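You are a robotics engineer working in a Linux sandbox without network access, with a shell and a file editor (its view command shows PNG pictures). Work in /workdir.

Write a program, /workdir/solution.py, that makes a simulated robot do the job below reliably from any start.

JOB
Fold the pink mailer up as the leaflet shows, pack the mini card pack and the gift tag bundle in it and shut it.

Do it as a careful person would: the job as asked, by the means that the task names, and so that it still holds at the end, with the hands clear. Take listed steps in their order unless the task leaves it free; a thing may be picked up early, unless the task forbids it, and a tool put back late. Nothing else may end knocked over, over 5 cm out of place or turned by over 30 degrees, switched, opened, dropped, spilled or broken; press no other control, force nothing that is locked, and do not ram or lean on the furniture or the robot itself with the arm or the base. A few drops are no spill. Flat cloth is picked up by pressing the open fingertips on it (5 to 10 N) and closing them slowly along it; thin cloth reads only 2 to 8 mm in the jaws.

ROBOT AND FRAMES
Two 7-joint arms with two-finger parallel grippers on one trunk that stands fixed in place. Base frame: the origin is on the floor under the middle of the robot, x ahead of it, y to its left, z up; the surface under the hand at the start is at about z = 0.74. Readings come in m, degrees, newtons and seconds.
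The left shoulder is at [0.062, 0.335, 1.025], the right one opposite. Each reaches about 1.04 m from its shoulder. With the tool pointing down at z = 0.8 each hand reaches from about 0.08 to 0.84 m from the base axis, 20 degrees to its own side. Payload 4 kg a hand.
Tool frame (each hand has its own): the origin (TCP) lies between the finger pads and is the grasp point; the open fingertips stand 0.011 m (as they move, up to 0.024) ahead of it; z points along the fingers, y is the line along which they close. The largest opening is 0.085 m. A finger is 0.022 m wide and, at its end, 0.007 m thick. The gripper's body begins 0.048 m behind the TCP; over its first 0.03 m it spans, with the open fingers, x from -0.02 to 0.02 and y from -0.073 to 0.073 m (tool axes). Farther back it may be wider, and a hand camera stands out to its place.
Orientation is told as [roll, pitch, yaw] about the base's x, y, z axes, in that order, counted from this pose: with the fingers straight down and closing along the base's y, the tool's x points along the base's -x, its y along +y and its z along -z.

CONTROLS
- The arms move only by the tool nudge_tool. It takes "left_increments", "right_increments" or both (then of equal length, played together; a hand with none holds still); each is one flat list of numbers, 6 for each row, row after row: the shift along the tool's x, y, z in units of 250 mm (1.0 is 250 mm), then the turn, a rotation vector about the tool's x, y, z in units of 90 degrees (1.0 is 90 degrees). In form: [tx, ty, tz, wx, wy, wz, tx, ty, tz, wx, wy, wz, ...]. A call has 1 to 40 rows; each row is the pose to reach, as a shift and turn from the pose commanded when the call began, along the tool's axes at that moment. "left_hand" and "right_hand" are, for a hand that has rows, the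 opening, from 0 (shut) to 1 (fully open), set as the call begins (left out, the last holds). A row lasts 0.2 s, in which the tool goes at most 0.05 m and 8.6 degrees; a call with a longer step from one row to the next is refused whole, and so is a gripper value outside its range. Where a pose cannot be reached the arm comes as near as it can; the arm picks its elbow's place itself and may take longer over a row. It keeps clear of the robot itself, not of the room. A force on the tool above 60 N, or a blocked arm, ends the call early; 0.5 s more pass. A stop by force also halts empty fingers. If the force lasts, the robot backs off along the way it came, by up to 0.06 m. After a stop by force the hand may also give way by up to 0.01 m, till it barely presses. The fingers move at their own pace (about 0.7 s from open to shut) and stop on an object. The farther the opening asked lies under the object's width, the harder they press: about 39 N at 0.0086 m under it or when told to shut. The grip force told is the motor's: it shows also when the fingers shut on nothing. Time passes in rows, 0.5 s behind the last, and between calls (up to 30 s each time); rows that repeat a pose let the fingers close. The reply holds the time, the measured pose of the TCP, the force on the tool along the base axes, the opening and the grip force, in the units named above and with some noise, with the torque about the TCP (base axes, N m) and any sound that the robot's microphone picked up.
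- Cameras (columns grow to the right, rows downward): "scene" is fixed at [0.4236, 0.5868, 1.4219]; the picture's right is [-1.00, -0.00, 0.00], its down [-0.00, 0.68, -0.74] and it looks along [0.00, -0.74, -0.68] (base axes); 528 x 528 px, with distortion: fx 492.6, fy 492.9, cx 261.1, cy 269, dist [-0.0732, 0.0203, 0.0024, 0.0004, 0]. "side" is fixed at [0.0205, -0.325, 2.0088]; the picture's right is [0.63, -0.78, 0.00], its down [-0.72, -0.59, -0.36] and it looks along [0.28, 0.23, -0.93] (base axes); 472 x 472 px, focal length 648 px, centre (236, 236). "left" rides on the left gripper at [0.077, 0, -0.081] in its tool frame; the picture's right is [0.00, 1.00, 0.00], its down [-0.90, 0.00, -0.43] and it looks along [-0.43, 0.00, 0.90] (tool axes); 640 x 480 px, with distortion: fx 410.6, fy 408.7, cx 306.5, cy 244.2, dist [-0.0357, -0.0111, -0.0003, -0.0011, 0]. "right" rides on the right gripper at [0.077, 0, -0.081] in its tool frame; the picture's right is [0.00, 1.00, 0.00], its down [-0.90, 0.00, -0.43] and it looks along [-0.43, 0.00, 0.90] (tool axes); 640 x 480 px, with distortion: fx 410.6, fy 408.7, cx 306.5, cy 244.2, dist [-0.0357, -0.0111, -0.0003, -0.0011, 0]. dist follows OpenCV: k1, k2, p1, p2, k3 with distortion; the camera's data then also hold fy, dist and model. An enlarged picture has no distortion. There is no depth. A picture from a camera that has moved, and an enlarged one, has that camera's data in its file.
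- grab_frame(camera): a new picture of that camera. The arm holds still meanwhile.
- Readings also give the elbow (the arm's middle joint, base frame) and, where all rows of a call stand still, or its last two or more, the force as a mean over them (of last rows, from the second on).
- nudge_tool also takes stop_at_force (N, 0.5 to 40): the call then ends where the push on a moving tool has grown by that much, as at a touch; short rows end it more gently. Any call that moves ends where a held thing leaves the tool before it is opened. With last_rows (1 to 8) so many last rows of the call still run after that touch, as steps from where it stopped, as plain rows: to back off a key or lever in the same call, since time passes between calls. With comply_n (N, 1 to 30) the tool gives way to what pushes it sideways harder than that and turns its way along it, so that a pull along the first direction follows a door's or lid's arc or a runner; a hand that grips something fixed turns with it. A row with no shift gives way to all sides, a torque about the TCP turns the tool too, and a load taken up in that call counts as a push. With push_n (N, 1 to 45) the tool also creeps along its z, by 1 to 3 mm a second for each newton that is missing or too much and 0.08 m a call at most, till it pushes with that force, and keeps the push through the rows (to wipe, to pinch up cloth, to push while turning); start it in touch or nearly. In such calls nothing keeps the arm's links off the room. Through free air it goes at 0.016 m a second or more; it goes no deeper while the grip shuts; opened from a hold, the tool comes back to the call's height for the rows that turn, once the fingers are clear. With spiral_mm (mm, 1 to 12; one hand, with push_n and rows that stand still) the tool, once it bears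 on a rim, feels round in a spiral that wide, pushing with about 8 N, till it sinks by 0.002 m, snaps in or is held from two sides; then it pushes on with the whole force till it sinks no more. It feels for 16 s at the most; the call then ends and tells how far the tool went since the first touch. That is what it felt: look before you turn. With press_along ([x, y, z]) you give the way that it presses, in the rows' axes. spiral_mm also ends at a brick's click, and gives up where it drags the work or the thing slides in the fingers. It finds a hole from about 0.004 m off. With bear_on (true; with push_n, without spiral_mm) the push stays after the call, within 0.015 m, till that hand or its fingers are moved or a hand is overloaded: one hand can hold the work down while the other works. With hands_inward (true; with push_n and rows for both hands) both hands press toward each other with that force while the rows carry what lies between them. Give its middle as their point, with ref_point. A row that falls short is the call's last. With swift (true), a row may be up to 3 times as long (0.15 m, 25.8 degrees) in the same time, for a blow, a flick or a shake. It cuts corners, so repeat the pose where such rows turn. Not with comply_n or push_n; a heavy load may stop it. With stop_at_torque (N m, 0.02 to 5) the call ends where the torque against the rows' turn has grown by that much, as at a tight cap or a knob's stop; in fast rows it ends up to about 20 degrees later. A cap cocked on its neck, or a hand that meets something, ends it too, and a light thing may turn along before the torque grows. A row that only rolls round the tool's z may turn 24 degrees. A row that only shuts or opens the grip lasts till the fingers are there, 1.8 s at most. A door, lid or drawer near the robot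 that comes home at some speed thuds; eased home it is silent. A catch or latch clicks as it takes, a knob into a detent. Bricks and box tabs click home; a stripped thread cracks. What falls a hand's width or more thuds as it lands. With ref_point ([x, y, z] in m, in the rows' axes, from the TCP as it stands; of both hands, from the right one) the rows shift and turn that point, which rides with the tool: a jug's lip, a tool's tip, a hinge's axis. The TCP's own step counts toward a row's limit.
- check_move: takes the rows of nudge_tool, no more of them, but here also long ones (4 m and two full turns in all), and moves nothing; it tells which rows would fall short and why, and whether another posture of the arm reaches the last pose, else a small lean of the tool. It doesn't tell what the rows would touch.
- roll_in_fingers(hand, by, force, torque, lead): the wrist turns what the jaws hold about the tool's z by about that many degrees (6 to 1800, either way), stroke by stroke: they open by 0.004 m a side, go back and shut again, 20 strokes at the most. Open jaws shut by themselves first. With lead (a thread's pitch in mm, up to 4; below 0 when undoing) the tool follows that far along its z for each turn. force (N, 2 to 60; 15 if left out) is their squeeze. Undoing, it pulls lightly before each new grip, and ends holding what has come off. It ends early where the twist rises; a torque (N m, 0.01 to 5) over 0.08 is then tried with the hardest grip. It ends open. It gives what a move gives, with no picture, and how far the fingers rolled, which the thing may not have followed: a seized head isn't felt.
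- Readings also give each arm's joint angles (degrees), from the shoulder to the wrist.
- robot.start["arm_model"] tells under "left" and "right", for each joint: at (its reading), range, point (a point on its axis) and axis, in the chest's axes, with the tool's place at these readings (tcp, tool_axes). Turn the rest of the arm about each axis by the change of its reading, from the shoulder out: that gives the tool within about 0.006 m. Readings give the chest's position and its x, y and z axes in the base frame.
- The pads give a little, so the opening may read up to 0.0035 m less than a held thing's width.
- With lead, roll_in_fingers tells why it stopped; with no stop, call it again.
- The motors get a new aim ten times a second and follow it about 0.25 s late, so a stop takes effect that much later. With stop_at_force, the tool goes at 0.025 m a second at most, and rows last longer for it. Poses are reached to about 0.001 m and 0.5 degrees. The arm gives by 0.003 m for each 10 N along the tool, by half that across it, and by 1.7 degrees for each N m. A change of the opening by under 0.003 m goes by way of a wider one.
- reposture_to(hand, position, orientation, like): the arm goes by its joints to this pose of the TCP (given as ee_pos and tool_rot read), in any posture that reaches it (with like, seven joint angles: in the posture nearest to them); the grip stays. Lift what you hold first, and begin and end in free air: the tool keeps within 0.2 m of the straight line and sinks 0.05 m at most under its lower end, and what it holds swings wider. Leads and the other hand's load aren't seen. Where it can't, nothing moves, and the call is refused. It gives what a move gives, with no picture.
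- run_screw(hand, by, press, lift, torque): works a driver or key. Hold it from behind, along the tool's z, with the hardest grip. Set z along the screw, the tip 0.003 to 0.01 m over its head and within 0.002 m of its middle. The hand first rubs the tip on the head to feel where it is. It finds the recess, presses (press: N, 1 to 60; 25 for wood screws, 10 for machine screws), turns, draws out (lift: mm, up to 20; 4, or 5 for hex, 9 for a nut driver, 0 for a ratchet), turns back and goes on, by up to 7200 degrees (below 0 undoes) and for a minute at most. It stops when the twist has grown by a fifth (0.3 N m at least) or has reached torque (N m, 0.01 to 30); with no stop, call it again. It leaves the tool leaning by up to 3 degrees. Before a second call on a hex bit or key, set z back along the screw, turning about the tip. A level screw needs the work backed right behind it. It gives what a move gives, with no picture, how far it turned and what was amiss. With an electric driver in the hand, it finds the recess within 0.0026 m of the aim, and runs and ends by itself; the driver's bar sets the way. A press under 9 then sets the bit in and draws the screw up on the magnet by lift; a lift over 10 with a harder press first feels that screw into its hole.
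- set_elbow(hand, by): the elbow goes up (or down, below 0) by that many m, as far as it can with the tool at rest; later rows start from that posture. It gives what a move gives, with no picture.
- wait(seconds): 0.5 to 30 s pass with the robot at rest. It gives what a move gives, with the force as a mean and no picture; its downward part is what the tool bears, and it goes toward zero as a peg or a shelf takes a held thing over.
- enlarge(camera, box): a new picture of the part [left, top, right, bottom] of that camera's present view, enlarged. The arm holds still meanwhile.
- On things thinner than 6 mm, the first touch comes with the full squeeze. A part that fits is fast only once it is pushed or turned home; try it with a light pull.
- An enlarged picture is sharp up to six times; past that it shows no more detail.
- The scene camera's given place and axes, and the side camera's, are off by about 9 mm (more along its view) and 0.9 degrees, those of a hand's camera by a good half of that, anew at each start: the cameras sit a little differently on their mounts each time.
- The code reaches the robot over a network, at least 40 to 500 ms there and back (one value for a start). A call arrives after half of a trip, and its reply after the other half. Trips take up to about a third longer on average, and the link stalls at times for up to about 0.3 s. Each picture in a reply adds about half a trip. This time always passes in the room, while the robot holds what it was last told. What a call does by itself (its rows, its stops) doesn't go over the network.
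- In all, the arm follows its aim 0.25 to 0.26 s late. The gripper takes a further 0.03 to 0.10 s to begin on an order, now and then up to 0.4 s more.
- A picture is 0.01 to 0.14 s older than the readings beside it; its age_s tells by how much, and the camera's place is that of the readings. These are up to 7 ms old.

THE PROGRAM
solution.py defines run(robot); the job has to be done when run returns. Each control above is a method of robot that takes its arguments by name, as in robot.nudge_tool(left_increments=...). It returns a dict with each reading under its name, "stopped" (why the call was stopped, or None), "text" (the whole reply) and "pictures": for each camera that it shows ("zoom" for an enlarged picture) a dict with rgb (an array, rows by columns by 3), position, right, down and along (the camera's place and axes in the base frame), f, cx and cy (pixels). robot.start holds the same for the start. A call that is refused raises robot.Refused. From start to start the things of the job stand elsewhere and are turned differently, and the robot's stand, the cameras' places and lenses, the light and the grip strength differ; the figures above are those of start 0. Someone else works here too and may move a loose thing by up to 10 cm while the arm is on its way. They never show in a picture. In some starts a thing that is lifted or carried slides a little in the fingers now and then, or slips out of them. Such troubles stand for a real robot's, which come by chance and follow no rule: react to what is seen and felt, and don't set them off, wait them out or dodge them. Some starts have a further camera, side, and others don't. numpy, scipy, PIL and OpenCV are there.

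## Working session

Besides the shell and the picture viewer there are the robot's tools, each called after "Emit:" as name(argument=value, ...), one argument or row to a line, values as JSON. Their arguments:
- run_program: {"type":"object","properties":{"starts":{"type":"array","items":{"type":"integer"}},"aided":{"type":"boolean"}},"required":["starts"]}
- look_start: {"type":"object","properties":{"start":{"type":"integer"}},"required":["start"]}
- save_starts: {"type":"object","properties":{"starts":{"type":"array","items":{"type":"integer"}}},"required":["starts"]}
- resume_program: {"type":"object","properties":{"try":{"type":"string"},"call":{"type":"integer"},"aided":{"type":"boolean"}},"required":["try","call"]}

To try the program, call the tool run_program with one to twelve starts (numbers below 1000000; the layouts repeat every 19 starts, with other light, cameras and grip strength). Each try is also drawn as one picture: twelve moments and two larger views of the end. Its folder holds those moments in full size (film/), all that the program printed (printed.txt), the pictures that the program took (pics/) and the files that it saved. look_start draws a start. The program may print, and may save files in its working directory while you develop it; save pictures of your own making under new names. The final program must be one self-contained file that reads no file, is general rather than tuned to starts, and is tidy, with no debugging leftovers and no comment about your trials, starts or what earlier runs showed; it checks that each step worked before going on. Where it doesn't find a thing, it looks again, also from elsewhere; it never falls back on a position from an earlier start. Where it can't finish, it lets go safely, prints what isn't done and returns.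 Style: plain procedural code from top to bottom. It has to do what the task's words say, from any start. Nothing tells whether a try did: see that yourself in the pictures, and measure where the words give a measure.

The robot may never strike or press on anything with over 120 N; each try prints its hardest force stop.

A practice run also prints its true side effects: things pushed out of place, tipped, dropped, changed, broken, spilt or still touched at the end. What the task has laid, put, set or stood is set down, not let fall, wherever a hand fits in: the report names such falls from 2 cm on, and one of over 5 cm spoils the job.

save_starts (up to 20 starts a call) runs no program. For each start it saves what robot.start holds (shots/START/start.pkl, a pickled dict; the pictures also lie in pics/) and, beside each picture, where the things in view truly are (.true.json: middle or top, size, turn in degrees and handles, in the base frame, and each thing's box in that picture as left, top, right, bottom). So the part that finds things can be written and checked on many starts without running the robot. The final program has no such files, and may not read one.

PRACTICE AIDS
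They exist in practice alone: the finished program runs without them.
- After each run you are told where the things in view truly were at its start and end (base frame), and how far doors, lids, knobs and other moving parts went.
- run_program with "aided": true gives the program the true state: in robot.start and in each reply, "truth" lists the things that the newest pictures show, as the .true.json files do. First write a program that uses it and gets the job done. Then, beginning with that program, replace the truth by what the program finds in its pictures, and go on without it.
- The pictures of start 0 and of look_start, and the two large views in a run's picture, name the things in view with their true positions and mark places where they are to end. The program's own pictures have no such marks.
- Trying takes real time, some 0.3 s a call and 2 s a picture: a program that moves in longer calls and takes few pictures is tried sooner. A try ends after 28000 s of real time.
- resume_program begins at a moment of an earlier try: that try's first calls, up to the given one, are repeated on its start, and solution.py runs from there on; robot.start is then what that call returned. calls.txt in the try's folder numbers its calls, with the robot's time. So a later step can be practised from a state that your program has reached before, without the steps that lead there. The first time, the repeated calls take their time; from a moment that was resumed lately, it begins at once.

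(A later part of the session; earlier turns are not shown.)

```bash
cd /workdir; cat d_job.py; cat dev.py; cat e_full.py; cat mk
```

```text
# ---------------------------------------------------------------- the job

def lay_out():
    """Find everything, make room, and lay the mailer square before the robot."""
    get_ready()
    survey()
    clear_the_middle()
    get_ready()
    square_up()
    get_ready()
    calibrate()


def fold_back_wall():
    for attempt in attempts("the back wall would not lift off the table", 5):
        locate(HANDS)
        if square_up(2.5):
            get_ready()
            locate(HANDS)
        start_front_wall()
        locate(HANDS, "front")
        if S["folds"]["front"] > 7:
            raise_back_wall()
            locate(["left"], "back")
            if S["folds"]["back"] > 30:
                break
        get_ready()
    for attempt in attempts("the back wall would not stay up"):
        overfold_back_wall()
        get_ready()
        locate(HANDS, "back")
        if S["folds"]["back"] > 78:
            break


def fold_front_wall():
    bring_within_reach()
    for attempt in attempts("the front wall would not stay up"):
        raise_front_wall()
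        locate(["right"], "front", "back")
        if S["folds"]["front"] > 78:
            break


def ears_in(hand):
    locate([hand], "back", "front", hand + " front ear", hand + " back ear")
    return min(S["folds"][hand + " front ear"], S["folds"][hand + " back ear"]) > 76


def fold_all_ears():
    for attempt in attempts("the right ears would not stay in"):
        fold_ears("right")
        if ears_in("right"):
            break
    grip_front_wall("right")
    let_up("left", 10)
    move({"left": [(170, -10, 70, 0, 30, 0)]})
    locate(["left"], "back")
    for attempt in attempts("the left ears would not stay in"):
        fold_ears("left")
        straighten_back_wall()
        if ears_in("left") and S["folds"]["back"] > 82:
            break


def fold_side(hand):
    """Fold and latch one side wall while the other hand holds the front wall."""
    for attempt in attempts("the %s side would not lift off the table" % hand):
        raise_side(hand)
        locate([hand], hand + " inner")
        if S["folds"][hand + " inner"] > 14:
            break
    roll_side(hand)
    clicked = latch_side(hand)
    leave_front_wall(OTHER[hand])
    get_ready()
    locate(HANDS, hand + " outer", hand + " inner")
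    if not clicked or S["folds"][hand + " outer"] < 84:
        raise Failed("the %s side did not latch" % hand)
    S["folds"].update({hand + " outer": 90, hand + " inner": 88})
    S["locked"] += [hand + " outer", hand + " inner"]


def in_box(name):
    """The item's place and turn in the mailer's frame."""
    place = S["items"][name]
    return np.r_[turn(W, S["box"][3]).T @ (place[:3] - S["box"][:3]), wrap(place[3] - S["box"][3] - 90, 180)]


def in_fingers(hand, name):
    """How far the held item lies toward the hand's camera from the fingertips; None if it isn't seen."""
    view, (tcp, axes) = look(hand), measured(hand)
    upright = axes @ np.diag([1, -1, -1])
    view.update(place=upright.T @ (view["place"] - tcp), axes=upright.T @ view["axes"])
    seen = find_item(view, ITEMS[name], -tip_ahead(width(hand)) - 8)
    return None if seen is None else seen[0]


def lower_in(hand, name):
    """Lower the held item till it touches; tell whether it is still held and on the box's floor."""
    move({hand: [np.r_[aim(hand)[:2], 7, aim(hand)[3:]]]}, step=5, stop_at_force=4)
    return holds(hand, name) and where(hand)[2] < 32


def carry_in(hand, name, place):
    """Bring the held item low to the box's side, lift it over the wall and set it down inside."""
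    beside = np.array([170, -7, aim(hand)[2], 0, 0, 0])
    if not (move({hand: [beside]}, step=30) and holds(hand, name)):
        return False
    offset = in_fingers(hand, name)
    beside[1] = 3 + (-10 if offset is None else offset)
    over_wall = np.array([165, beside[1], 92, 0, 0, 0])
    if not (move({hand: [over_wall, (place, beside[1], 92, 0, -12, 0)]}, step=30) and holds(hand, name)):
        return False
    if lower_in(hand, name):
        return True
    if holds(hand, name):
        move({hand: [shifted(where(hand), 0, 0, 30), shifted(over_wall, 0, 0, 15), shifted(beside, 50, 0, 20)]}, step=30)
        lower_in(hand, name)
    return False


def reseat(hand, name):
    """Take hold of an item that fell into the box and set it down properly."""
    u, v, _, skew = in_box(name)
    grip = at((u * SIDE[hand], v, 13), -SIDE[hand] * skew, -9, 0, x=-10)
    move({hand: [shifted(grip, 0, 0, 130), shifted(grip, 0, 0, 60)]}, gaps={hand: ITEMS[name]["width"] + 9})
    move({hand: [grip]}, step=5, stop_at_force=8)
    if where(hand)[2] < 16:
        move({hand: [shifted(grip, 0, 0, -2.5)]}, gaps={hand: ITEMS[name]["width"] - 8}, rest=2)
        S["carrying"] = hand
        move({hand: [shifted(grip, 0, 0, 22)]}, step=10)
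        lower_in(hand, name)
    let_go(hand, name, 9, (0, 0, 80))


def lies_inside(hand, name):
    """Look into the box from above for an item that lies square in it."""
    locate([hand], "back")
    move({hand: [(40, -25, 150, 0, 0, 0)]}, rest=1)
    seen = find_item(look(hand), ITEMS[name], S["box"][2] + CARD)
    if seen is None:
        return False
    S["items"][name] = seen
    return np.all(np.abs(in_box(name)[[0, 1, 3]]) < [46, 12, 12])


def put_in(name, place):
    """Put an item into the open box, this far to its hand's side of the middle."""
    for attempt in attempts("the %s could not be put into the box" % name, 6):
        hand = pick(name)
        locate([OTHER[hand]], "back")
        move({OTHER[hand]: [ASIDE]})
        set_down = carry_in(hand, name, place)
        let_go(hand, name, 9, (0, 0, 80))
        if not set_down and lies_inside(hand, name):
            reseat(hand, name)
        inside = lies_inside(hand, name)
        move({hand: [ASIDE]})
        if inside:
            return
        seek(name)


def pack():
    S["packing"] = True
    move({hand: [ASIDE] for hand in HANDS})
    put_in("mini card pack", 34)
    put_in("gift tag bundle", 38)


def fetch_box():
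    """Find the box and, if it has shifted, draw it back by its front wall."""
    for attempt in attempts("the box could not be brought within reach"):
        get_ready()
        locate(HANDS, "back")
        if within_reach():
            return
        hand = "left" if S["box"][1] > 0 else "right"
        grip_front_wall(hand)
        grip = aim(hand)
        S["box"] = np.array([WORK_X, 0, S["box"][2], -90])
        use_frame(S["box"])
        move({hand: [grip]}, step=10)
        leave_front_wall(hand)


def bears_down(hand):
    return force(hand)[2] > 10


def steady_box(hand):
    """See to it that this hand holds the box down by its side wall, and look at it with the other."""
    for attempt in attempts("the box could not be held down"):
        if attempt or not within_reach():
            leave_side_wall(hand)
            fetch_box()
        if not bears_down(hand):
            hold_side_wall(hand)
        locate([OTHER[hand]], "lid")
        if bears_down(hand) and abs(where(hand)[0] - 82) < 6:
            return


def fold_tuck_flap():
    for attempt in attempts("the tuck flap would not stay folded"):
        fetch_box()
        grip_lid("left")
        locate(["right"])
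        if 1 < width("left") < 6:
            fold_tuck("right")
        leave_lid("left")
        locate(HANDS, "lid", "tuck", pose=AT_LID)
        if S["folds"]["tuck"] > 40:
            break


def fold_lid_wing(hand):
    for attempt in attempts("the %s wing would not stay folded" % hand):
        steady_box(OTHER[hand])
        fold_wing(hand)
        leave_side_wall(OTHER[hand])
        locate(HANDS, "lid", hand + " wing")
        if S["folds"][hand + " wing"] > 85 - 3 * attempt:
            break


def shut():
    fold_tuck_flap()
    fold_lid_wing("right")
    fold_lid_wing("left")
    steady_box("right")
    close_lid("left")
    for attempt in attempts("the lid did not stay shut"):
        home = press_lid("left")
        if not attempt:
            leave_side_wall("right")
        locate(HANDS, "lid", pose=SIDELONG)
        if home and S["folds"]["lid"] + S["folds"]["back"] > 173:
            break


def stand_back():
    """Set down what is carried, let go of the mailer and take both hands away."""
    carrier, S["carrying"] = S["carrying"], None
    if carrier:
        move({carrier: [np.r_[aim(carrier)[:2], 0, aim(carrier)[3:]]]}, step=10, stop_at_force=4)
    move({}, gaps={hand: min(85, max(0, width(hand)) + 20) for hand in HANDS})
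    get_ready()


def job():
    lay_out()
    fold_back_wall()
    fold_front_wall()
    fold_all_ears()
    fold_side("left")
    grip_front_wall("left")
    locate(["right"], "back")
    fold_side("right")
    pack()
    shut()

# ---- dev hooks
import pickle
np.set_printoptions(suppress=True,linewidth=200)
LOG=[]; KEPT={}; T={}; TRACE=[]
def log(*a):
    LOG.append(' '.join(str(x) for x in a).replace(', ',' ')); open('log.txt','w').write(' | '.join(LOG).replace('  ',' ')+'\n')
SH={'front wall':'F','back wall':'B','lid':'lid','tuck flap':'tuck'}
for _s in('left','right'):
    for _a,_b in(('front ear','fe'),('back ear','be'),('outer wall','o'),('wall top','t'),('inner wall','i'),('lid wing','w')): SH[_s+' '+_a]=_s[0].upper()+_b
def note(t):
    if t: T.clear()
    for x in (t['things'] if isinstance(t,dict) else t or []): T[x['name'].replace('pink mailer ','')]=x
def angles(): return {SH[n]:T[n]['now'] for n in SH if n in T}
_call=call
def call(name,**k):
    r=_call(name,**k); S['n']=S.get('n',0)+1; note(r.get('truth'))
    odd=[l for l in r['text'].split('\n') if not any(l.startswith(s) for s in('clock','left_','right_','chest','left joints','right joints'))]
    odd=[o for o in odd if 'as was asked' not in o and 'stops so far' not in o]
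    if odd and odd[0].startswith('heard: click click') and len(odd)==1: PEND.append('cc')
    elif odd and name not in('grab_frame','enlarge'): log('   !',S['n'],[o[:48] if o.startswith('stopped in') and 'as was asked' in o else o[:200] for o in odd])
    if name!='nudge_tool': keep()
    return r
def keep():
    KEPT[S['n']]=pickle.dumps({k:v for k,v in S.items() if k not in('robot','reply')}); pickle.dump(KEPT,open('kept.pkl','wb'))
    TRACE.append(dict(n=S['n'],box=S['box'].copy(),folds=dict(S['folds']),mount=dict(S['mount']),T=dict(T),frame=S['frame'].copy(),tool={h:measured(h) for h in HANDS},gap={h:width(h) for h in HANDS},A=angles(),F={h:force(h) for h in HANDS},q={h:S['reply'][h+'_joint angles'] for h in HANDS})); pickle.dump(TRACE,open('trace.pkl','wb'))
_move=move
def move(paths,*a,**k):
    ok=_move(paths,*a,**k); keep()
    if S.get('verbose',False): show('',[h for h in HANDS if h in paths or h in (k.get('gaps') or {})])
    return ok
LAST={}
def show(tag='',hs=HANDS):
    s=f"{S['n']:3d} {S['reply']['clock']:.0f}s {tag}"
    for h in hs:
        p=where(h); s+=f" {h[0].upper()}{np.round(p[:3],1).tolist()}{np.round(p[3:]).astype(int).tolist()} F{np.round(force(h),1).tolist()}"+(f" g{width(h):.0f}" if S['gap'][h] or width(h)>0.5 else '')
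    A=angles(); s+=' '+' '.join(f'{n}={v:.0f}' for n,v in A.items() if abs(v-LAST.get(n,0))>0.9); LAST.update({n:v for n,v in A.items() if abs(v-LAST.get(n,0))>0.9})
    log(s)
def state(cam='side'):
    if cam: call('grab_frame',camera=cam)
    s=' '.join(f'{n}={v:.0f}' for n,v in angles().items() if abs(v)>0.9); m=T.get('pink mailer')
    if m: s+=f" | box {np.round(frame_axes('right').T@(np.array(m['centre'])*1000-S['frame'][:3])).tolist()} yaw {m['yaw']} tilt {m['tilt']}"
    log(S['n'],'   STATE',s)
def true_frame(cam='side'):
    import geo_panels
def reframe(cam='side'):
    if cam: call('grab_frame',camera=cam)
    P={'right inner wall':(183.1,0),'left inner wall':(-183.1,0),'right outer wall':(118,0),'left outer wall':(-118,0),'right wall top':(151,0),'left wall top':(-151,0),'back wall':(0,83.5),'lid':(0,165.4),'tuck flap':(0,243.6),'left back ear':(-108.6,82.1),'right back ear':(108.6,82.1),'pink mailer':(0,0),'left lid wing':(-98.6,166),'right lid wing':(98.6,166)}
    a=[P[k] for k in P if k in T and T[k]['centre'][2]<0.7435]; b=[T[k]['centre'][:2] for k in P if k in T and T[k]['centre'][2]<0.7435]
    Q={'front wall':(0,-54),'back wall':(0,54),'right outer wall':(88.3,0),'left outer wall':(-88.3,0)}
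    a+=[Q[k] for k in Q if k in T]; b+=[T[k]['pivot'][:2] for k in Q if k in T]
    a=np.array(a)@[1,1j]; b=np.array(b)@[1000,1000j]
    if len(a)<3: m=T['pink mailer']; S['frame']=np.array([m['centre'][0]*1000,m['centre'][1]*1000,740,m['yaw']])
    else:
        e=((b-b.mean())*np.conj(a-a.mean())).sum(); e/=abs(e); o=b.mean()-e*a.mean(); S['frame']=np.array([o.real,o.imag,740,np.degrees(np.angle(e))])
    log(S['n'],'   frame',S['frame'].round(1).tolist(),len(a)); keep()
def snap(box,cam='scene'): return call('enlarge',camera=cam,box=box)
def start(robot):
    if 'left_ee_pos' not in robot.start: robot.start.update({k:v for k,v in robot.wait(seconds=0.5).items() if k!='pictures'}); extra=1
    else: extra=0
    begin(robot); S['side']='side' in robot.start.get('pictures',{}); S['n']=0; note(robot.start.get('truth'))
    if RESUME: S.update(pickle.loads(RESUME))
    S['n']+=extra

def true_box():
    P={'right inner wall':(183.1,0),'left inner wall':(-183.1,0),'right outer wall':(118,0),'left outer wall':(-118,0),'right wall top':(151,0),'left wall top':(-151,0),'back wall':(0,83.5),'lid':(0,165.4),'tuck flap':(0,243.6),'left back ear':(-108.6,82.1),'right back ear':(108.6,82.1),'pink mailer':(0,0),'left lid wing':(-98.6,166),'right lid wing':(98.6,166)}
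    a=[P[k] for k in P if k in T and T[k]['centre'][2]<0.7425]; b=[T[k]['centre'][:2] for k in P if k in T and T[k]['centre'][2]<0.7425]
    Q={'front wall':(0,-54),'back wall':(0,54),'right outer wall':(88.3,0),'left outer wall':(-88.3,0)}
    a+=[Q[k] for k in Q if k in T]; b+=[T[k]['pivot'][:2] for k in Q if k in T]
    if len(a)<2: return np.full(4,np.nan)
    a=np.array(a)@[1,1j]; b=np.array(b)@[1000,1000j]
    e=((b-b.mean())*np.conj(a-a.mean())).sum(); e/=abs(e); o=b.mean()-e*a.mean(); return np.array([o.real,o.imag,740,np.degrees(np.angle(e))])
def qs(): return ' '.join(h[0]+str(np.round(S['reply'][h+'_joint angles']).astype(int).tolist()) for h in HANDS)
def boxline():
    e=S['box']-true_box(); e[3]=wrap(e[3]); return f"box{S['box'].round(1).tolist()}"+(f" err{e[[0,1,3]].round(1).tolist()}" if T else '')
def traced(name,extra):
    f=globals()[name]
    def g(*a,**k):
        r=f(*a,**k); keep(); log(S['n'],f"{S['reply']['clock']:.0f}s",name,*[np.round(x,0).tolist() if not isinstance(x,(str,tuple,list)) else x if isinstance(x,str) else ''.join(y[0] for y in x) for x in a[:1 if name=='locate' else 3]],extra(r)); return r
    globals()[name]=g
def inbox(p): return None if p is None else np.r_[turn(W,S['box'][3]).T@(p[:3]-S['box'][:3]),wrap(p[3]-S['box'][3],180),p[4]*100].round().astype(int).tolist()
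def tbox(n): return inbox(np.r_[np.array(T[n]['centre'])*1000+W*9,T[n]['yaw'],T[n]['tilt']/100]) if n in T else ''
FN={'front':'F','back':'B','lid':'lid','tuck':'tuck'}
for _s in HANDS:
    for _a,_b in(('fe','front ear'),('be','back ear'),('o','outer'),('t','top'),('i','inner'),('w','wing')): FN[_s+' '+_b]=_s[0].upper()+_a
PREV={}
def foldline():
    A=angles(); o=[]
    for k,v in S['folds'].items():
        t=A.get(FN[k])
        if k not in S['locked'] and (abs(v-PREV.get(k,0))>1.9 or t is not None and abs(t-v)>2.5): PREV[k]=v; o.append(f"{FN[k]}={v:.0f}"+(f"/{t:.0f}" if t is not None and abs(t-v)>1.5 else ''))
    return ' '.join(o)
def boxline():
    e=S['box']-true_box(); e[3]=wrap(e[3]); return f"box{S['box'][[0,1,3]].round().astype(int).tolist()}"+(f" err{e[[0,1,3]].round(1).tolist()}" if T and np.abs(e[[0,1,3]]).max()>1 else '')
def traced(name,extra):
    f=globals()[name]
    def g(*a,**k):
        r=f(*a,**k); keep(); x=extra(r)
        if x is None: PEND.append(''.join(w[:2] for w in name.split('_'))+''.join('.'+y[0] for y in a[:1] if isinstance(y,str)))
        else: log(*PEND,f"{name if name!='locate' else '>'}@{S['n']}",x); PEND.clear()
        return r
    globals()[name]=g
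PEND=[]
traced('survey',lambda r:f"{boxline()} foot {S['foot']:.0f} {[p[[0,1,3]].round().astype(int).tolist() for p in S['items'].values()]}")
traced('calibrate',lambda r:boxline())
traced('square_up',lambda r:boxline())
traced('pick',lambda r:f"w{width(r):.1f} {where(r)[:4].round().astype(int).tolist()}")
traced('seek',lambda r:str([p[[0,1,3]].round().astype(int).tolist() for p in S['items'].values()]))
def moved():
    b=boxline(); p=S.get('pbox'); S['pbox']=S['box'].copy()
    return b if p is None or np.abs(p-S['box']).max()>3 or 'err' in b else ''
traced('locate',lambda r:f"{moved()} m{mismatch(r,S['box'],S['folds'])*100:.0f} {foldline()}")
for _n in 'drag start_front_wall raise_back_wall overfold_back_wall raise_front_wall fold_ears grip_front_wall straighten_back_wall raise_side roll_side latch_side grip_lid fold_tuck fold_wing hold_side_wall close_lid fetch_box reseat'.split(): traced(_n,lambda r:None)
traced('in_fingers',lambda r:f"{r} {[tbox(n) for n in ITEMS if n in T]}")
traced('lies_inside',lambda r:f"{r} {[(inbox(S['items'][n])[:4],tbox(n)) for n in ITEMS if n in T and abs(tbox(n)[0])<200]}")
traced('press_lid',lambda r:str(r))
def run(robot):
    start(robot)
    try: job(); log(*PEND,'DONE',f"{S['reply']['clock']:.0f}s")
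    except (Failed,robot.Refused) as e: log(*PEND,'FAILED',e); state('scene')
    stand_back(); state('left')
#!/usr/bin/env python3
import sys,pickle,glob
res=None
if len(sys.argv)>2:
    d=glob.glob('/workdir/runs/'+(sys.argv[1] if '_' in sys.argv[1] else '%03d_*'%int(sys.argv[1])))[0]; res=pickle.load(open(d+'/kept.pkl','rb'))[int(sys.argv[2])]; print(d)
src=''.join(open(f).read() for f in sorted(glob.glob('/workdir/[a-d]_*.py')))
open('/workdir/solution.py','w').write('RESUME=%r\n'%res+src+open('/workdir/dev.py').read()+open('/workdir/e.py').read())
compile(open('/workdir/solution.py').read(),'s','exec')
```

```bash
cd /workdir; cat b_vision.py; ls runs | tail -30; cat tr.py
```

```text
# ---------------------------------------------------------------- the mailer's shape

def oblong(u0, u1, v0, v1):
    return [(u0, v0), (u1, v0), (u1, v1), (u0, v1)]


EAR = [(0, 3), (46, 3), (50, 6), (50, 41), (25, 55.2), (0, 57)]
WING = [(0, 2.8), (10.8, 4.6), (22.8, 11.7), (35.6, 24.6), (50, 46.6), (50, 80.6), (0, 98.4)]
TUCK = [(0, -72.5), (37, -72.5), (46.6, -66.2), (53, -56.4), (53, 56.4), (46.6, 66.2), (37, 72.5), (0, 72.5)]
FLAPS = [("front", "base", (0, -54), (0, -1), oblong(0, 58.9, -85, 85)),
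         ("back", "base", (0, 54), (0, 1), oblong(0, 59, -85, 85)),
         ("lid", "back", (59, 0), (1, 0), oblong(0, 104.5, -77, 77)),
         ("tuck", "lid", (104.5, 0), (1, 0), TUCK)]
for name, sign in SIDE.items():
    FLAPS += [(name + " front ear", "front", (0, 85 * sign), (0, sign), EAR),
              (name + " back ear", "back", (0, 85 * sign), (0, sign), EAR),
              (name + " wing", "lid", (0, 77 * sign), (0, sign), WING),
              (name + " outer", "base", (88.3 * sign, 0), (sign, 0), oblong(0, 59.1, -55.3, 55.3)),
              (name + " top", name + " outer", (59.1, 0), (1, 0), oblong(0, 6.6, -51.6, 51.6)),
              (name + " inner", name + " top", (6.6, 0), (1, 0), [(0, -51.6), (57.3, -48.3), (57.3, 48.3), (0, 51.6)])]
ITEM_HEIGHT = 18
CANDLES = [(0.92, 0), (0.51, -0.62), (0.13, -1), (-0.57, -0.52), (-0.54, 0.46), (0.25, 0.62)]
ITEMS = {"mini card pack": {"width": 55,
                  "print": [((10.4 * i - 29.1, 10.4 * i - 22.9, -6.3, 13.5 - i % 2 * 2.5), colour) for i, colour in enumerate(CANDLES)]
                  + [((10.4 * i - 28, 10.4 * i - 24, 15.3 - i % 2 * 2.5, 21.3 - i % 2 * 2.5), (0.3, -0.8)) for i in range(6)]},
         "gift tag bundle": {"width": 48,
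                   "print": [((-42, 34, -24, 24), (0.2, -0.27)), ((30, 42, -16, 16), (0.2, -0.27)),
                             ((-25.3, 10.3, -24, 24), (-0.5, -0.02)), ((-19, 4, -10, 12), (-0.3, -0.02))]}}


def panels(box, folds):
    """Origin, axes and outline of each panel in the base frame; box is x, y, z and yaw."""
    placed = {"base": (box[:3] + W * CARD / 2, turn(W, box[3]), np.array(oblong(-88.3, 88.3, -54, 54)))}
    for name, parent, hinge, outward, outline in FLAPS:
        origin, axes, _ = placed[parent]
        outward, angle = np.array([*outward, 0.0]), folds.get(name, 0)
        own = np.array([outward * cos(angle) + W * sin(angle), np.abs(outward[[1, 0, 2]]),
                        W * cos(angle) - outward * sin(angle)]).T
        placed[name] = origin + axes[:, :2] @ hinge, axes @ own, np.array(outline, float)
    return placed


def corners(panel):
    origin, axes, outline = panel
    return origin + outline @ axes[:, :2].T


# ---------------------------------------------------------------- seeing

def camera(view, mount=None):
    """Place and axes of the camera that took a view, with the error of its mount taken out."""
    mount = S["mount"][view["hand"]] if mount is None else mount
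    return view["place"] + view["axes"] @ mount[:3], view["axes"] @ turn(mount[3:], 1)


def project(view, points, mount=None):
    place, axes = camera(view, mount)
    rays = (points - place) @ axes
    return rays[..., :2] / np.maximum(rays[..., 2:], 5) * view["focal"] + view["centre"]


def sample(image, pixels, outside=0):
    """The image's values at these pixels."""
    flat = pixels.reshape(-1, 2)
    values = map_coordinates(image, [flat[:, 1], flat[:, 0]], order=1, cval=outside, output=float)
    return values.reshape(pixels.shape[:-1])


def hand_parts(hand):
    """Corner points of the fingers and the body of a hand, in the base frame."""
    half, ahead = max(width(hand), 0) / 2, tip_ahead(max(width(hand), 0))
    finger = [(12, half, 0), (12, half + 14, 0), (15, half - 3, 45), (15, half + 32, 45), (21, 0, 95), (21, 70, 95)]
    parts = [[(s * x, t * y, h) for x, y, h in finger for s in (-1, 1)] for t in (-1, 1)]
    parts.append([(x, y, h) for x in (-57, 100) for y in (-48, 48) for h in (90, 330)])
    tcp, axes = measured(hand)
    return [tcp + (np.array(part) * [1, 1, -1] + W * ahead) @ axes.T for part in parts]


def make_view(hand, picture, parts):
    focal, centre = np.array([picture["f"], picture.get("fy", picture["f"])]), np.array([picture["cx"], picture["cy"]])
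    lens = np.array([[focal[0], 0, centre[0]], [0, focal[1], centre[1]], [0, 0, 1]])
    rgb = cv2.undistort(np.asarray(picture["rgb"], np.float32), lens, np.asarray(picture.get("dist", np.zeros(5)), float))
    view = {"hand": hand, "focal": focal, "centre": centre, "rgb": rgb, "place": np.array(picture["position"]) * 1000,
            "axes": np.array([picture["right"], picture["down"], picture["along"]]).T}
    soft = cv2.GaussianBlur(rgb, (0, 0), 1.2)
    hidden = np.zeros(rgb.shape[:2], np.uint8)
    place, axes = camera(view)
    for part in parts:
        part = part[(part - place) @ axes[:, 2] > 15]
        if len(part) > 2:
            cv2.fillConvexPoly(hidden, cv2.convexHull(project(view, part).astype(np.int32)), 1)
    view["seen"] = (cv2.dilate(hidden, np.ones((13, 13))) == 0) & (soft.max(axis=2) > 32)
    view["card"] = np.where(np.log(soft + 12) @ [1, -2, 1] > 0.16, 1, -1).astype(np.float32) * view["seen"]
    view["tint"] = cv2.GaussianBlur(rgb, (0, 0), 0.8) @ np.float32([1, -1.5, 0.5])
    return view


def look(hand):
    picture = call("grab_frame", camera=hand)["pictures"][hand]
    return make_view(hand, picture, hand_parts(hand)[:2] + hand_parts(OTHER[hand]))


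def silhouette(view, placed):
    mask = np.zeros(view["seen"].shape, np.uint8)
    for panel in placed.values():
        points = np.vstack([corners(panel) + panel[1][:, 2] * side * CARD / 2 for side in (-1, 1)])
        cv2.fillConvexPoly(mask, cv2.convexHull(np.round(project(view, points) * 16).astype(np.int32)), 1, shift=4)
    return mask


def search(score, spots, centre, yaw, stages):
    """Best score, centre and yaw of a set of spots, over ever finer grids of shifts and turns."""
    for reach, stride, swing, notch in stages:
        shifts = np.mgrid[-reach:reach + 0.1:stride, -reach:reach + 0.1:stride, 0:1].reshape(3, -1).T
        best = (-np.inf,)
        for angle in yaw + np.arange(-swing, swing + 0.1, notch):
            scores = score(centre + shifts[:, None] + spots @ turn(W, angle).T)
            best = max(best, (scores.max(), angle, scores.argmax()))
        centre, yaw = centre + shifts[best[2]], best[1]
    return best[0], centre, wrap(yaw)


def search_box(views, box, folds, reach, swing):
    """The place near the given one at which the mailer's panels cover the most pink."""
    def score(points):
        votes = np.array([sample(view["card"], project(view, points)) for view in views])
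        return (votes.sum(axis=0) / np.maximum(np.abs(votes).sum(axis=0), 1)).sum(axis=1)

    grid, spots = np.mgrid[-84:110:14, -77:110:14].reshape(2, -1).T.astype(float), []
    for origin, axes, outline in panels(np.zeros(4), folds).values():
        inside = [cv2.pointPolygonTest(outline.astype(np.float32), tuple(point), False) > 0 for point in grid]
        spots += list(origin + grid[inside] @ axes[:, :2].T)
    pivot = np.mean(spots, axis=0) * [1, 1, 0]
    _, centre, yaw = search(score, spots[::3] - pivot, box[:3] + turn(W, box[3]) @ pivot, box[3], [(reach, 16, swing, 6)])
    _, centre, yaw = search(score, spots - pivot, centre, yaw, [(12, 4, 6, 1.5)])
    return np.r_[centre - turn(W, yaw) @ pivot, yaw]


def in_sight(placed, place, points):
    """Which of these points no panel hides from a camera."""
    clear = np.ones(len(points), bool)
    for origin, axes, outline in placed.values():
        eye, ends = (place - origin) @ axes, (points - origin) @ axes
        for i in np.flatnonzero(ends[:, 2] * np.sign(eye[2]) < -2):
            hit = ends[i] + (eye - ends[i]) * ends[i, 2] / (ends[i, 2] - eye[2])
            clear[i] &= cv2.pointPolygonTest(outline.astype(np.float32), (float(hit[0]), float(hit[1])), False) < 0
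    return clear


def find_edges(view, placed, span):
    """Where the picture shows the panels' edges: panel, point on it, pixel and its normal."""
    mask, place, found = silhouette(view, placed).astype(np.float32), camera(view)[0], []
    offsets = np.arange(-span - 3, span + 3.1, 0.5)
    for index, (name, (origin, axes, outline)) in enumerate(placed.items()):
        points, tangents = [], []
        for a, b in zip(outline, np.roll(outline, -1, axis=0)):
            length = np.linalg.norm(b - a)
            for along in np.arange(3, length - 2, 4):
                points.append([*(a + (b - a) * along / length), np.sign((place - origin) @ axes[:, 2]) * CARD / 2])
                tangents.append([*(b - a) / length, 0])
        points = np.array(points)
        pixels = project(view, origin + points @ axes.T)
        normals = (project(view, origin + (points + tangents) @ axes.T) - pixels)[:, ::-1] * [1, -1]
        normals /= np.linalg.norm(normals, axis=1, keepdims=True) + 1e-9
        normals *= np.sign(((pixels - project(view, corners(placed[name]).mean(axis=0))) * normals).sum(axis=1))[:, None]
        lines = pixels[:, None] + offsets[:, None] * normals[:, None]
        card, tint = sample(view["card"], lines), sample(view["tint"], lines)
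        rim = ((project(view, origin + points * [1, 1, -1] @ axes.T) - pixels) * normals).sum(axis=1)
        pale_cut = (name.endswith(("ear", "wing", "tuck", "front")) and name not in S["locked"]) & (rim > 2.5) & (points[:, 0] > 3)
        usable = (pale_cut | (sample(mask, lines[:, offsets >= 4], 1).max(axis=1) == 0)) & (np.abs(card[:, [0, -1]]).min(axis=1) == 1)
        usable[usable] = in_sight(placed, place, origin + points[usable] @ axes.T)
        fall = (tint[:, :-2] - tint[:, 2:]) * (card[:, :-2] != 0) * (card[:, 2:] != 0)
        crossing = np.zeros(fall.shape, bool)
        crossing[:, 5:-5] = (card[:, :-12] > 0) & (np.minimum(card[:, 9:-3], card[:, 12:]) < 0) & (fall[:, 5:-5] > 1)
        for i in np.flatnonzero(usable & crossing.any(axis=1)):
            k = np.argmax(fall[i] * crossing[i] / (1 + (offsets[1:-1] / span) ** 2))
            weights = np.maximum(fall[i, k - 2:k + 3] - fall[i, k] / 2, 1e-6)
            found.append((index, points[i], pixels[i] + normals[i] * np.average(offsets[k - 1:k + 4], weights=weights), normals[i]))
    return [np.array(column) for column in zip(*found)]


def fit_box(views, box, folds, mounts=(), spans=(14, 8, 4, 3)):
    """Fit the mailer's place, its folds and the named camera mounts to the edges in the views."""
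    free = [name for name in folds if name not in S["locked"]]
    first = np.r_[box[[0, 1, 3]], [folds[name] for name in free], np.ravel([S["mount"][hand] for hand in mounts])]
    prior = np.r_[first[:3 + len(free)], np.zeros(6 * len(mounts))]
    slack = np.r_[30, 30, 15, [4] * len(free), [2, 2, 2, 0.2, 0.2, 0.2] * len(mounts)]
    bounds = np.r_[[np.inf] * 3, [12] * len(free), [np.inf] * 6 * len(mounts)]

    def unpack(x):
        for i, hand in enumerate(mounts):
            S["mount"][hand] = x[3 + len(free) + 6 * i:][:6].copy()
        return np.array([x[0], x[1], box[2], x[2]]), {**folds, **dict(zip(free, x[3:]))}

    def misses(x):
        placed = panels(*unpack(x)).values()
        result = []
        for view, (index, points, pixels, normals) in edges:
            origins, axes = (np.array([panel[i] for panel in placed])[index] for i in (0, 1))
            result.append(((project(view, origins + np.einsum("nij,nj->ni", axes, points)) - pixels) * normals).sum(axis=1))
        return np.concatenate(result + [(x - prior) / slack])

    x, count = first, 0
    for span in spans:
        placed = panels(*unpack(x))
        edges = [(view, find_edges(view, placed, span)) for view in views]
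        edges = [(view, found) for view, found in edges if found]
        if not edges:
            return *unpack(first), 0
        fit = least_squares(misses, x, bounds=(first - bounds, first + bounds), loss="cauchy", f_scale=span / 5, x_scale=slack, max_nfev=15)
        x, count = fit.x, int((np.abs(fit.fun[:-len(x)]) < 1.5).sum())
    return *unpack(x), count


def pink_covered(views, box, folds):
    """Pink pixels less other pixels within the mailer's outline."""
    placed = panels(box, folds)
    return sum(view["card"][silhouette(view, placed) > 0].sum() for view in views)


def fit_folded(views, box, folds, unsure):
    """Place and folds of a partly folded mailer; the unsure folds may be far from the given angles."""
    fitted, doubt = dict(folds), abs(pink_covered(views, box, folds)) / 4000
    for name in unsure:
        fitted[name] = max(np.arange(-40, 125, 4.0), key=lambda angle: pink_covered(views, box, {**fitted, name: angle})
                           - doubt * min(abs(angle - folds[name]), 30))
    return fit_box(views, box, fitted)


def on_plane(view, pixels, height):
    """Where the rays through these pixels meet a level plane."""
    place, axes = camera(view)
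    rays = np.c_[(pixels - view["centre"]) / view["focal"], np.ones(len(pixels))] @ axes.T
    return place + rays * (height - place[2]) / np.minimum(rays[:, 2:], -0.05)


def find_item(view, item, floor):
    """Centre and yaw of an item's top face, told by its printed colours; None if the view doesn't show it."""
    logs = np.log(cv2.GaussianBlur(view["rgb"], (0, 0), 1.2) + 12)
    chroma = [logs[..., 0] - logs[..., 1], logs[..., 2] - logs[..., 1]]
    spots = np.mgrid[-46:47:4, -30:31:4, 0:1].reshape(3, -1).T.astype(float)
    wanted = np.zeros((2, len(spots)))
    for (u0, u1, v0, v1), colour in item["print"]:
        cover = [np.clip(np.minimum(spots[:, i] - low, high - spots[:, i]) / 3 + 0.5, 0, 1)
                 for i, low, high in ((0, u0, u1), (1, v0, v1))]
        wanted += (np.array(colour)[:, None] - wanted) * cover[0] * cover[1]
    wanted -= wanted.mean(axis=1, keepdims=True)

    def score(points):
        pixels = project(view, points)
        errors = sum((sample(channel, pixels) - goal).var(axis=1) for channel, goal in zip(chroma, wanted))
        return 1 - errors / wanted.var(axis=1).sum()

    bluish = (chroma[0] < np.median(chroma[0][view["seen"] & (view["card"] < 0)]) - 0.3) & view["seen"]
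    _, _, stats, middles = cv2.connectedComponentsWithStats(cv2.dilate(bluish.astype(np.uint8), np.ones((11, 11))))
    seeds = [middles[i] for i in np.argsort(-stats[1:, 4])[:3] + 1 if stats[i, 4] > 220]
    stages = [(20, 4, 175, 10), (4, 1, 8, 2), (1, 0.5, 2, 0.5)]
    found = [search(score, spots, seed, 0, stages) for seed in on_plane(view, np.reshape(seeds, (-1, 2)), floor + ITEM_HEIGHT)]
    best = max(found, key=lambda result: result[0], default=(0,))
    return np.r_[best[1], best[2], best[0]] if best[0] > 0.45 else None


def leaflet_foot(views, box):
    """How far ahead the leaflet's foot stands, told by its pink drawings; None if the views show none."""
    nearest = []
    for view in views:
        mailer = cv2.dilate(silhouette(view, panels(box, {})), np.ones((21, 21)))
        drawings = cv2.morphologyEx(((view["card"] > 0) & (mailer == 0)).astype(np.uint8), cv2.MORPH_OPEN, np.ones((5, 5)))
        for outline in cv2.findContours(drawings, cv2.RETR_EXTERNAL, cv2.CHAIN_APPROX_SIMPLE)[0]:
            points = on_plane(view, outline[:, 0], box[2])[:, :2].astype(np.float32)
            if cv2.contourArea(points) > 700 and points[:, 0].min() > 550:
                nearest.append(points[:, 0].min())
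    return min(nearest) - 25 if nearest else None


def block(view, box, *ranges):
    """The pixels covered by a block that stands square to the mailer."""
    mask = np.zeros(view["seen"].shape, np.uint8)
    points = box[:3] + np.reshape(np.meshgrid(*ranges), (3, -1)).T @ turn(W, box[3]).T
    return cv2.fillConvexPoly(mask, cv2.convexHull(project(view, points).astype(np.int32)), 1)


def mismatch(views, box, folds):
    """Pixels in which the views and the mailer's shape disagree, as a share of those that it covers."""
    placed, wrong, covered = panels(box, folds), 0, 1
    for view in views:
        mask = silhouette(view, placed) > 0
        near = block(view, box, (-230, 230), (-130, 130), (0, 70))
        packed = block(view, box, (-78, 78), (-52, 52), (3, 21)) * S["packing"]
        wrong += (mask & (packed == 0) & (view["card"] < 0)).sum() + (~mask & (near > 0) & (view["card"] > 0)).sum()
        covered += (mask & view["seen"]).sum()
    return wrong / covered
050_start16
050_start2
050_start3
050_start8
051_start0
051_start2
051_start3
051_start8
052_start3
053_start3
054_start101
054_start102
054_start104
054_start107
054_start108
054_start109
054_start110
054_start112
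055_start112
056_start112
057_start112
058_start3
059_start115
059_start118
059_start119
059_start120
059_start125
059_start130
059_start131
059_start132
import sys
exec(open('off.py').read())
d='runs/'+sys.argv[1]; a,b=int(sys.argv[2]),int(sys.argv[3]); hs=[h for h in HANDS if h[0] in (sys.argv[4] if len(sys.argv)>4 else 'lr')]
last={}; seen=set()
for t in pickle.load(open(d+'/trace.pkl','rb')):
    if a<=t['n']<=b and t['n'] not in seen:
        seen.add(t['n']); S['frame']=t['frame']; S['gap']={h:max(0,t['gap'][h]) for h in HANDS}; s=f"{t['n']}"
        for h in hs:
            p=to_pose(h,*t['tool'][h]); s+=f" {h[0].upper()}{p[:3].round(1).tolist()}{p[3:].round().astype(int).tolist()} g{t['gap'][h]:.0f}"+(f" F{t['F'][h].round(0).tolist()}" if 'F' in t else '')+(f" q{np.round(t['q'][h]).astype(int).tolist()}" if 'q' in sys.argv[5:] else '')
        s+=' '+' '.join(f'{k}={v:.0f}' for k,v in t['A'].items() if abs(v-last.get(k,-99))>0.9); last.update({k:v for k,v in t['A'].items() if abs(v-last.get(k,-99))>0.9})
        print(s.replace(', ',' '))
    elif t['n']<a: last.update(t['A'])
```

```bash
cd /workdir; cat runs/059_start115/log.txt | cut -c1-2500; python3 tr.py runs/059_start115 215 250 lr
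```

```text
survey@8 box[516 319 -173] err[-8.3 0.0 0.1] foot 718 [[450 492 171] [382 -284 76]] | pick@14 w48.0 [277 379 20 104] | dr dr dr dr dr square_up@56 box[424 2 -91] err[-2.8 -4.6 1.3] | calibrate@83 box[427 6 -93] | >@86 box[427 6 -93] m1 | square_up@86 box[427 6 -93] | stfrwa >@100 m1 F=12 | rabawa >@117 box[418 17 -90] m1 F=14 B=46 | ovbawa >@132 m3 B=89 Lbe=-16 Rbe=-16 | dr >@139 box[463 0 -89] m2 B=86 | rafrwa >@150 m4 F=91 B=89/85 lid=-4/1 Rbe=-19/-16 Lfe=-26 Rfe=-26 | foea.r >@157 m2 F=81 B=70 lid=2/0 Rbe=89 Rfe=87 | grfrwa.r >@164 m3 F=88 lid=0 | foea.l stbawa >@174 m4 B=88 Lbe=91 Rbe=87/89 Lfe=89 | rasi.l >@185 m3 Li=23 |  ! 194 ['heard: click click'] | rosi.l lasi.l >@204 m4 B=86 Rbe=89 Li=88 Lo=90 | grfrwa.l >@209 m3 | rasi.r >@220 box[469 1 -88] err[0.7 -1.3 0.1] m3 Ri=27 |  ! 236 ['stopped in row 3 (right hand): the held thing left the tool; the commanded pose is now the measured one'] |  ! 241 ['stopped in row 3 (right hand): the held thing left the tool; the commanded pose is now the measured one'] | rosi.r lasi.r >@260 box[466 0 -88] m6 B=91 Ri=-27/50 Ro=13 | FAILED the right side did not latch | 261  STATE Lbe=90 Lo=90 Lt=91 Li=88 Lw=1 Rbe=89 Ro=13 Rt=55 Ri=50 Rw=2 | box [-1.0 0.0 1.0] yaw -88.0 tilt 0 | 266  STATE Lfe=90 Lbe=90 Lo=90 Lt=91 Li=88 Lw=1 Rfe=86 Rt=55 Ri=50 Rw=2 | box [-1.0 466.0 1.0] yaw -88.0 tilt 0Traceback (most recent call last):
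  File "/workdir/tr.py", line 5, in <module>
    for t in pickle.load(open(d+'/trace.pkl','rb')):
                         ~~~~^^^^^^^^^^^^^^^^^^^^^
FileNotFoundError: [Errno 2] No such file or directory: 'runs/runs/059_start115/trace.pkl'
```

```bash
cd /workdir; python3 tr.py 059_start115 218 250 lr; echo; python3 tr.py 059_start119 205 240 r; grep -n "" runs/059_start115/calls.txt | sed -n 222,232p | cut -c1-300
```

```text
218 L[42.5 -56.3 35.0][89 25 -3] g3 F[-1.0 -0.0 -0.0] R[233.8 0.9 46.3][0 5 0] g0 F[1.0 -0.0 0.0] Rt=6 Ri=21
219 L[42.6 -56.2 35.1][89 25 -3] g3 F[1.0 1.0 -0.0] R[177.4 32.8 183.7][12 22 14] g85 F[-0.0 0.0 0.0] 
220 L[42.6 -56.2 35.1][89 25 -3] g3 F[1.0 1.0 -0.0] R[177.4 32.8 183.7][12 22 14] g85 F[-0.0 0.0 0.0] 
221 L[42.1 -56.1 35.1][89 25 -3] g3 F[-0.0 1.0 0.0] R[235.0 -1.9 26.3][0 25 0] g0 F[-0.0 0.0 0.0] 
222 L[42.1 -56.3 35.0][89 25 -3] g3 F[2.0 -0.0 -1.0] R[142.1 -1.3 72.3][0 30 -5] g0 F[2.0 -1.0 1.0] Ro=41 Rt=14 Ri=38
223 L[42.2 -56.0 35.1][89 25 -3] g3 F[1.0 -1.0 -0.0] R[159.0 -0.9 63.2][0 28 -5] g44 F[2.0 -0.0 1.0] Ro=43
224 L[41.6 -55.9 34.9][89 25 -3] g3 F[-0.0 0.0 0.0] R[85.8 0.0 19.6][0 0 -8] g44 F[-2.0 -1.0 1.0] Rfe=90 Rbe=90 Ro=90 Rt=24 Ri=133
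225 L[41.2 -56.2 35.6][89 25 -3] g3 F[-2.0 -0.0 1.0] R[85.3 -0.2 18.2][0 0 -8] g9 F[-3.0 -1.0 0.0] Rt=56 Ri=123
226 L[41.9 -56.1 35.0][89 25 -3] g3 F[-1.0 0.0 0.0] R[85.9 -0.2 19.0][0 0 -8] g26 F[-0.0 -0.0 1.0] Rt=48 Ri=121
227 L[42.5 -56.1 35.0][89 25 -3] g3 F[2.0 0.0 -1.0] R[85.2 0.3 71.0][0 0 -8] g26 F[1.0 -0.0 0.0] Rfe=87 Rbe=88 Ro=66 Rt=28 Ri=78
228 L[42.1 -55.9 35.0][89 25 -3] g3 F[0.0 1.0 0.0] R[85.3 0.7 68.4][0 0 -8] g0 F[0.0 0.0 -0.0] Ro=52 Rt=29 Ri=85
229 L[42.2 -56.1 35.0][89 25 -3] g3 F[-1.0 0.0 -0.0] R[82.2 0.9 62.0][0 1 -7] g0 F[0.0 -0.0 22.0] Rbe=96 Ro=54 Rt=31 Ri=89
230 L[42.2 -56.2 35.0][89 25 -3] g3 F[1.0 0.0 -0.0] R[81.9 0.6 61.1][0 1 -4] g0 F[0.0 2.0 39.0] Rfe=88 Rbe=96
231 L[42.2 -55.9 35.2][89 25 -3] g3 F[-0.0 0.0 0.0] R[87.2 -3.5 79.3][0 1 -3] g0 F[-0.0 -1.0 -1.0] Rfe=86 Rbe=89 Ro=51 Rt=27 Ri=74
232 L[42.1 -56.1 35.2][89 25 -3] g3 F[0.0 0.0 0.0] R[77.8 0.9 72.9][0 0 -8] g50 F[-1.0 0.0 0.0] Ro=50 Rt=26 Ri=70
233 L[47.7 -56.8 35.2][90 24 -3] g3 F[9.0 -2.0 0.0] R[88.4 0.6 24.7][0 0 -8] g57 F[6.0 2.0 8.0] Rfe=101 Rbe=101 Ro=40 Rt=87 Ri=35
234 L[43.5 -56.6 35.0][89 25 -3] g2 F[3.0 -1.0 0.0] R[85.5 -1.7 23.5][0 0 -8] g44 F[1.0 1.0 3.0] Rfe=100 Rbe=100 Ro=44 Rt=72 Ri=49
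235 L[42.7 -56.1 35.1][89 25 -3] g2 F[3.0 0.0 1.0] R[87.4 -1.3 23.3][0 0 -8] g35 F[5.0 -1.0 10.0] Rfe=86 Rbe=89 Ro=37 Rt=77 Ri=46
237 L[41.9 -56.3 35.1][89 25 -3] g2 F[0.0 -0.0 1.0] R[84.2 -0.6 73.8][0 0 -8] g35 F[1.0 0.0 1.0] Ro=50 Rt=42 Ri=35
238 L[41.9 -56.3 35.1][89 25 -3] g2 F[-1.0 -1.0 0.0] R[85.0 0.9 71.3][0 0 -8] g35 F[-0.0 0.0 -1.0] 
239 L[41.8 -56.3 35.0][90 25 -2] g3 F[-1.0 1.0 -0.0] R[82.8 2.8 10.1][0 0 -8] g35 F[1.0 2.0 13.0] Rfe=85 Rbe=86 Ro=14 Rt=73 Ri=74
240 L[41.9 -56.1 35.0][90 25 -2] g4 F[-1.0 3.0 -0.0] R[80.9 4.8 5.0][0 0 -8] g35 F[0.0 -0.0 40.0] F=91 B=89 Ro=10 Rt=76 Ri=76
242 L[42.1 -58.1 34.8][89 25 -2] g3 F[2.0 0.0 0.0] R[80.1 4.3 27.0][0 -1 -8] g35 F[0.0 -0.0 1.0] F=90 Ro=25 Rt=64 Ri=61
243 L[41.7 -57.9 34.8][89 25 -2] g3 F[0.0 1.0 -1.0] R[77.4 -2.3 73.3][0 0 -8] g51 F[-0.0 0.0 -0.0] Rt=55 Ri=50
244 L[40.1 -58.2 35.0][89 25 -2] g3 F[-4.0 1.0 0.0] R[82.8 -0.1 21.2][0 0 -8] g52 F[-3.0 -1.0 2.0] F=88 Ro=-1 Rt=60 Ri=97
245 L[42.1 -58.1 34.6][89 25 -2] g3 F[-0.0 -1.0 1.0] R[84.8 -0.3 19.9][0 0 -8] g3 F[-0.0 -1.0 5.0] Rfe=90 Rbe=90 Ro=2 Rt=74 Ri=90
246 L[40.2 -57.8 35.0][89 25 -2] g3 F[-4.0 -0.0 -0.0] R[84.8 -0.4 19.5][0 0 -8] g27 F[-3.0 -0.0 2.0] Rfe=88 Ro=-1 Rt=66 Ri=98
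247 L[41.9 -57.8 34.7][89 25 -2] g3 F[-0.0 0.0 0.0] R[85.3 0.6 71.8][0 0 -8] g26 F[-0.0 -0.0 1.0] Rfe=86 Ro=13 Rt=55 Ri=50
248 L[41.8 -58.0 34.7][89 25 -2] g3 F[0.0 1.0 1.0] R[84.9 0.5 67.7][0 0 -8] g0 F[-0.0 -0.0 -0.0] 
249 L[41.7 -57.7 34.6][89 25 -2] g3 F[-1.0 2.0 -0.0] R[81.1 0.5 45.5][0 0 -9] g0 F[-0.0 -1.0 24.0] Rfe=91 Rbe=95
250 L[41.6 -57.6 34.6][90 25 -2] g3 F[-2.0 3.0 1.0] R[76.3 0.5 45.1][0 1 -10] g0 F[-2.0 0.0 40.0] F=89 Rfe=97 Rbe=102

205 R[190.2 -19.5 120.4][0 25 0] g0 F[-0.0 -1.0 -0.0] 
206 R[187.8 452.0 289.9][-1 25 0] g0 F[0.0 0.0 -0.0] 
207 R[187.8 452.0 289.9][-1 25 0] g0 F[-0.0 -0.0 0.0] 
208 R[229.5 430.0 289.8][0 0 0] g0 F[-1.0 -0.0 1.0] 
209 R[175.3 34.9 184.0][12 22 14] g85 F[1.0 0.0 -1.0] 
210 R[175.3 34.9 184.0][12 22 14] g85 F[1.0 0.0 -1.0] 
211 R[175.3 34.9 184.0][12 22 14] g85 F[1.0 0.0 -1.0] 
212 R[261.0 -0.2 239.8][20 0 0] g85 F[0.0 1.0 1.0] 
213 R[258.4 471.3 239.6][19 0 0] g85 F[0.0 0.0 0.0] 
214 R[258.4 471.3 239.6][19 0 0] g85 F[0.0 0.0 0.0] 
215 R[258.5 471.2 239.6][19 0 0] g85 F[0.0 0.0 -1.0] 
216 R[258.4 471.3 239.6][19 0 0] g85 F[0.0 -0.0 -0.0] 
217 R[258.4 471.3 239.6][19 0 0] g85 F[-0.0 -0.0 1.0] 
218 R[258.4 471.3 239.6][19 0 0] g85 F[1.0 1.0 -0.0] 
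219 R[175.0 34.7 184.7][12 22 14] g85 F[1.0 -0.0 -0.0] 
220 R[175.0 34.7 184.7][12 22 14] g85 F[1.0 -0.0 -0.0] 
221 R[260.5 0.2 239.6][20 0 0] g85 F[1.0 -1.0 0.0] 
222 R[260.5 0.5 239.9][20 0 0] g85 F[-0.0 0.0 0.0] 
223 R[260.5 0.5 239.9][20 0 0] g85 F[-0.0 0.0 0.0] 
224 R[260.6 0.6 239.8][20 0 0] g85 F[0.0 -0.0 -0.0] 
225 R[260.4 0.3 239.9][20 0 0] g85 F[0.0 -0.0 -0.0] 
226 R[260.4 0.4 239.9][20 0 0] g85 F[-1.0 -1.0 0.0] 
227 R[260.4 0.4 239.9][20 0 0] g85 F[-0.0 0.0 0.0] 
228 R[260.3 0.4 239.9][20 0 0] g85 F[-0.0 -0.0 0.0] 
229 R[260.3 0.4 239.9][20 0 0] g85 F[-0.0 -0.0 0.0] 
230 R[260.2 -1.0 239.8][20 0 0] g85 F[-0.0 -0.0 0.0] 
231 R[260.2 -1.0 239.8][20 0 0] g85 F[-0.0 -0.0 0.0] 
232 R[259.7 -0.8 239.9][20 0 0] g85 F[-0.0 -0.0 0.0] 
233 R[367.2 514.4 125.2][188 0 0] g85 F[1.0 -0.0 -1.0] 
234 R[367.2 514.4 125.2][188 0 0] g85 F[1.0 -0.0 -1.0] 
235 R[371.0 525.9 29.8][188 0 0] g74 F[-0.0 -0.0 -0.0] 
236 R[372.1 526.5 8.1][188 0 0] g74 F[-0.0 1.0 -0.0] 
237 R[371.9 526.1 9.0][188 0 0] g48 F[0.0 -1.0 0.0] 
238 R[371.7 526.4 20.8][188 0 0] g48 F[0.0 -0.0 -0.0] 
239 R[374.3 51.9 20.6][189 0 0] g48 F[-0.0 -0.0 -1.0] 
240 R[374.3 51.9 20.6][189 0 0] g48 F[-0.0 -0.0 -1.0] 
222:222 455.7 s nudge_tool
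223:223 457.3 s nudge_tool
224:224 462.0 s nudge_tool
225:225 463.8 s nudge_tool
226:226 464.9 s nudge_tool
227:227 466.4 s nudge_tool
228:228 467.4 s nudge_tool
229:229 470.8 s nudge_tool
230:230 474.2 s nudge_tool
231:231 475.6 s nudge_tool
232:232 477.1 s nudge_tool
```

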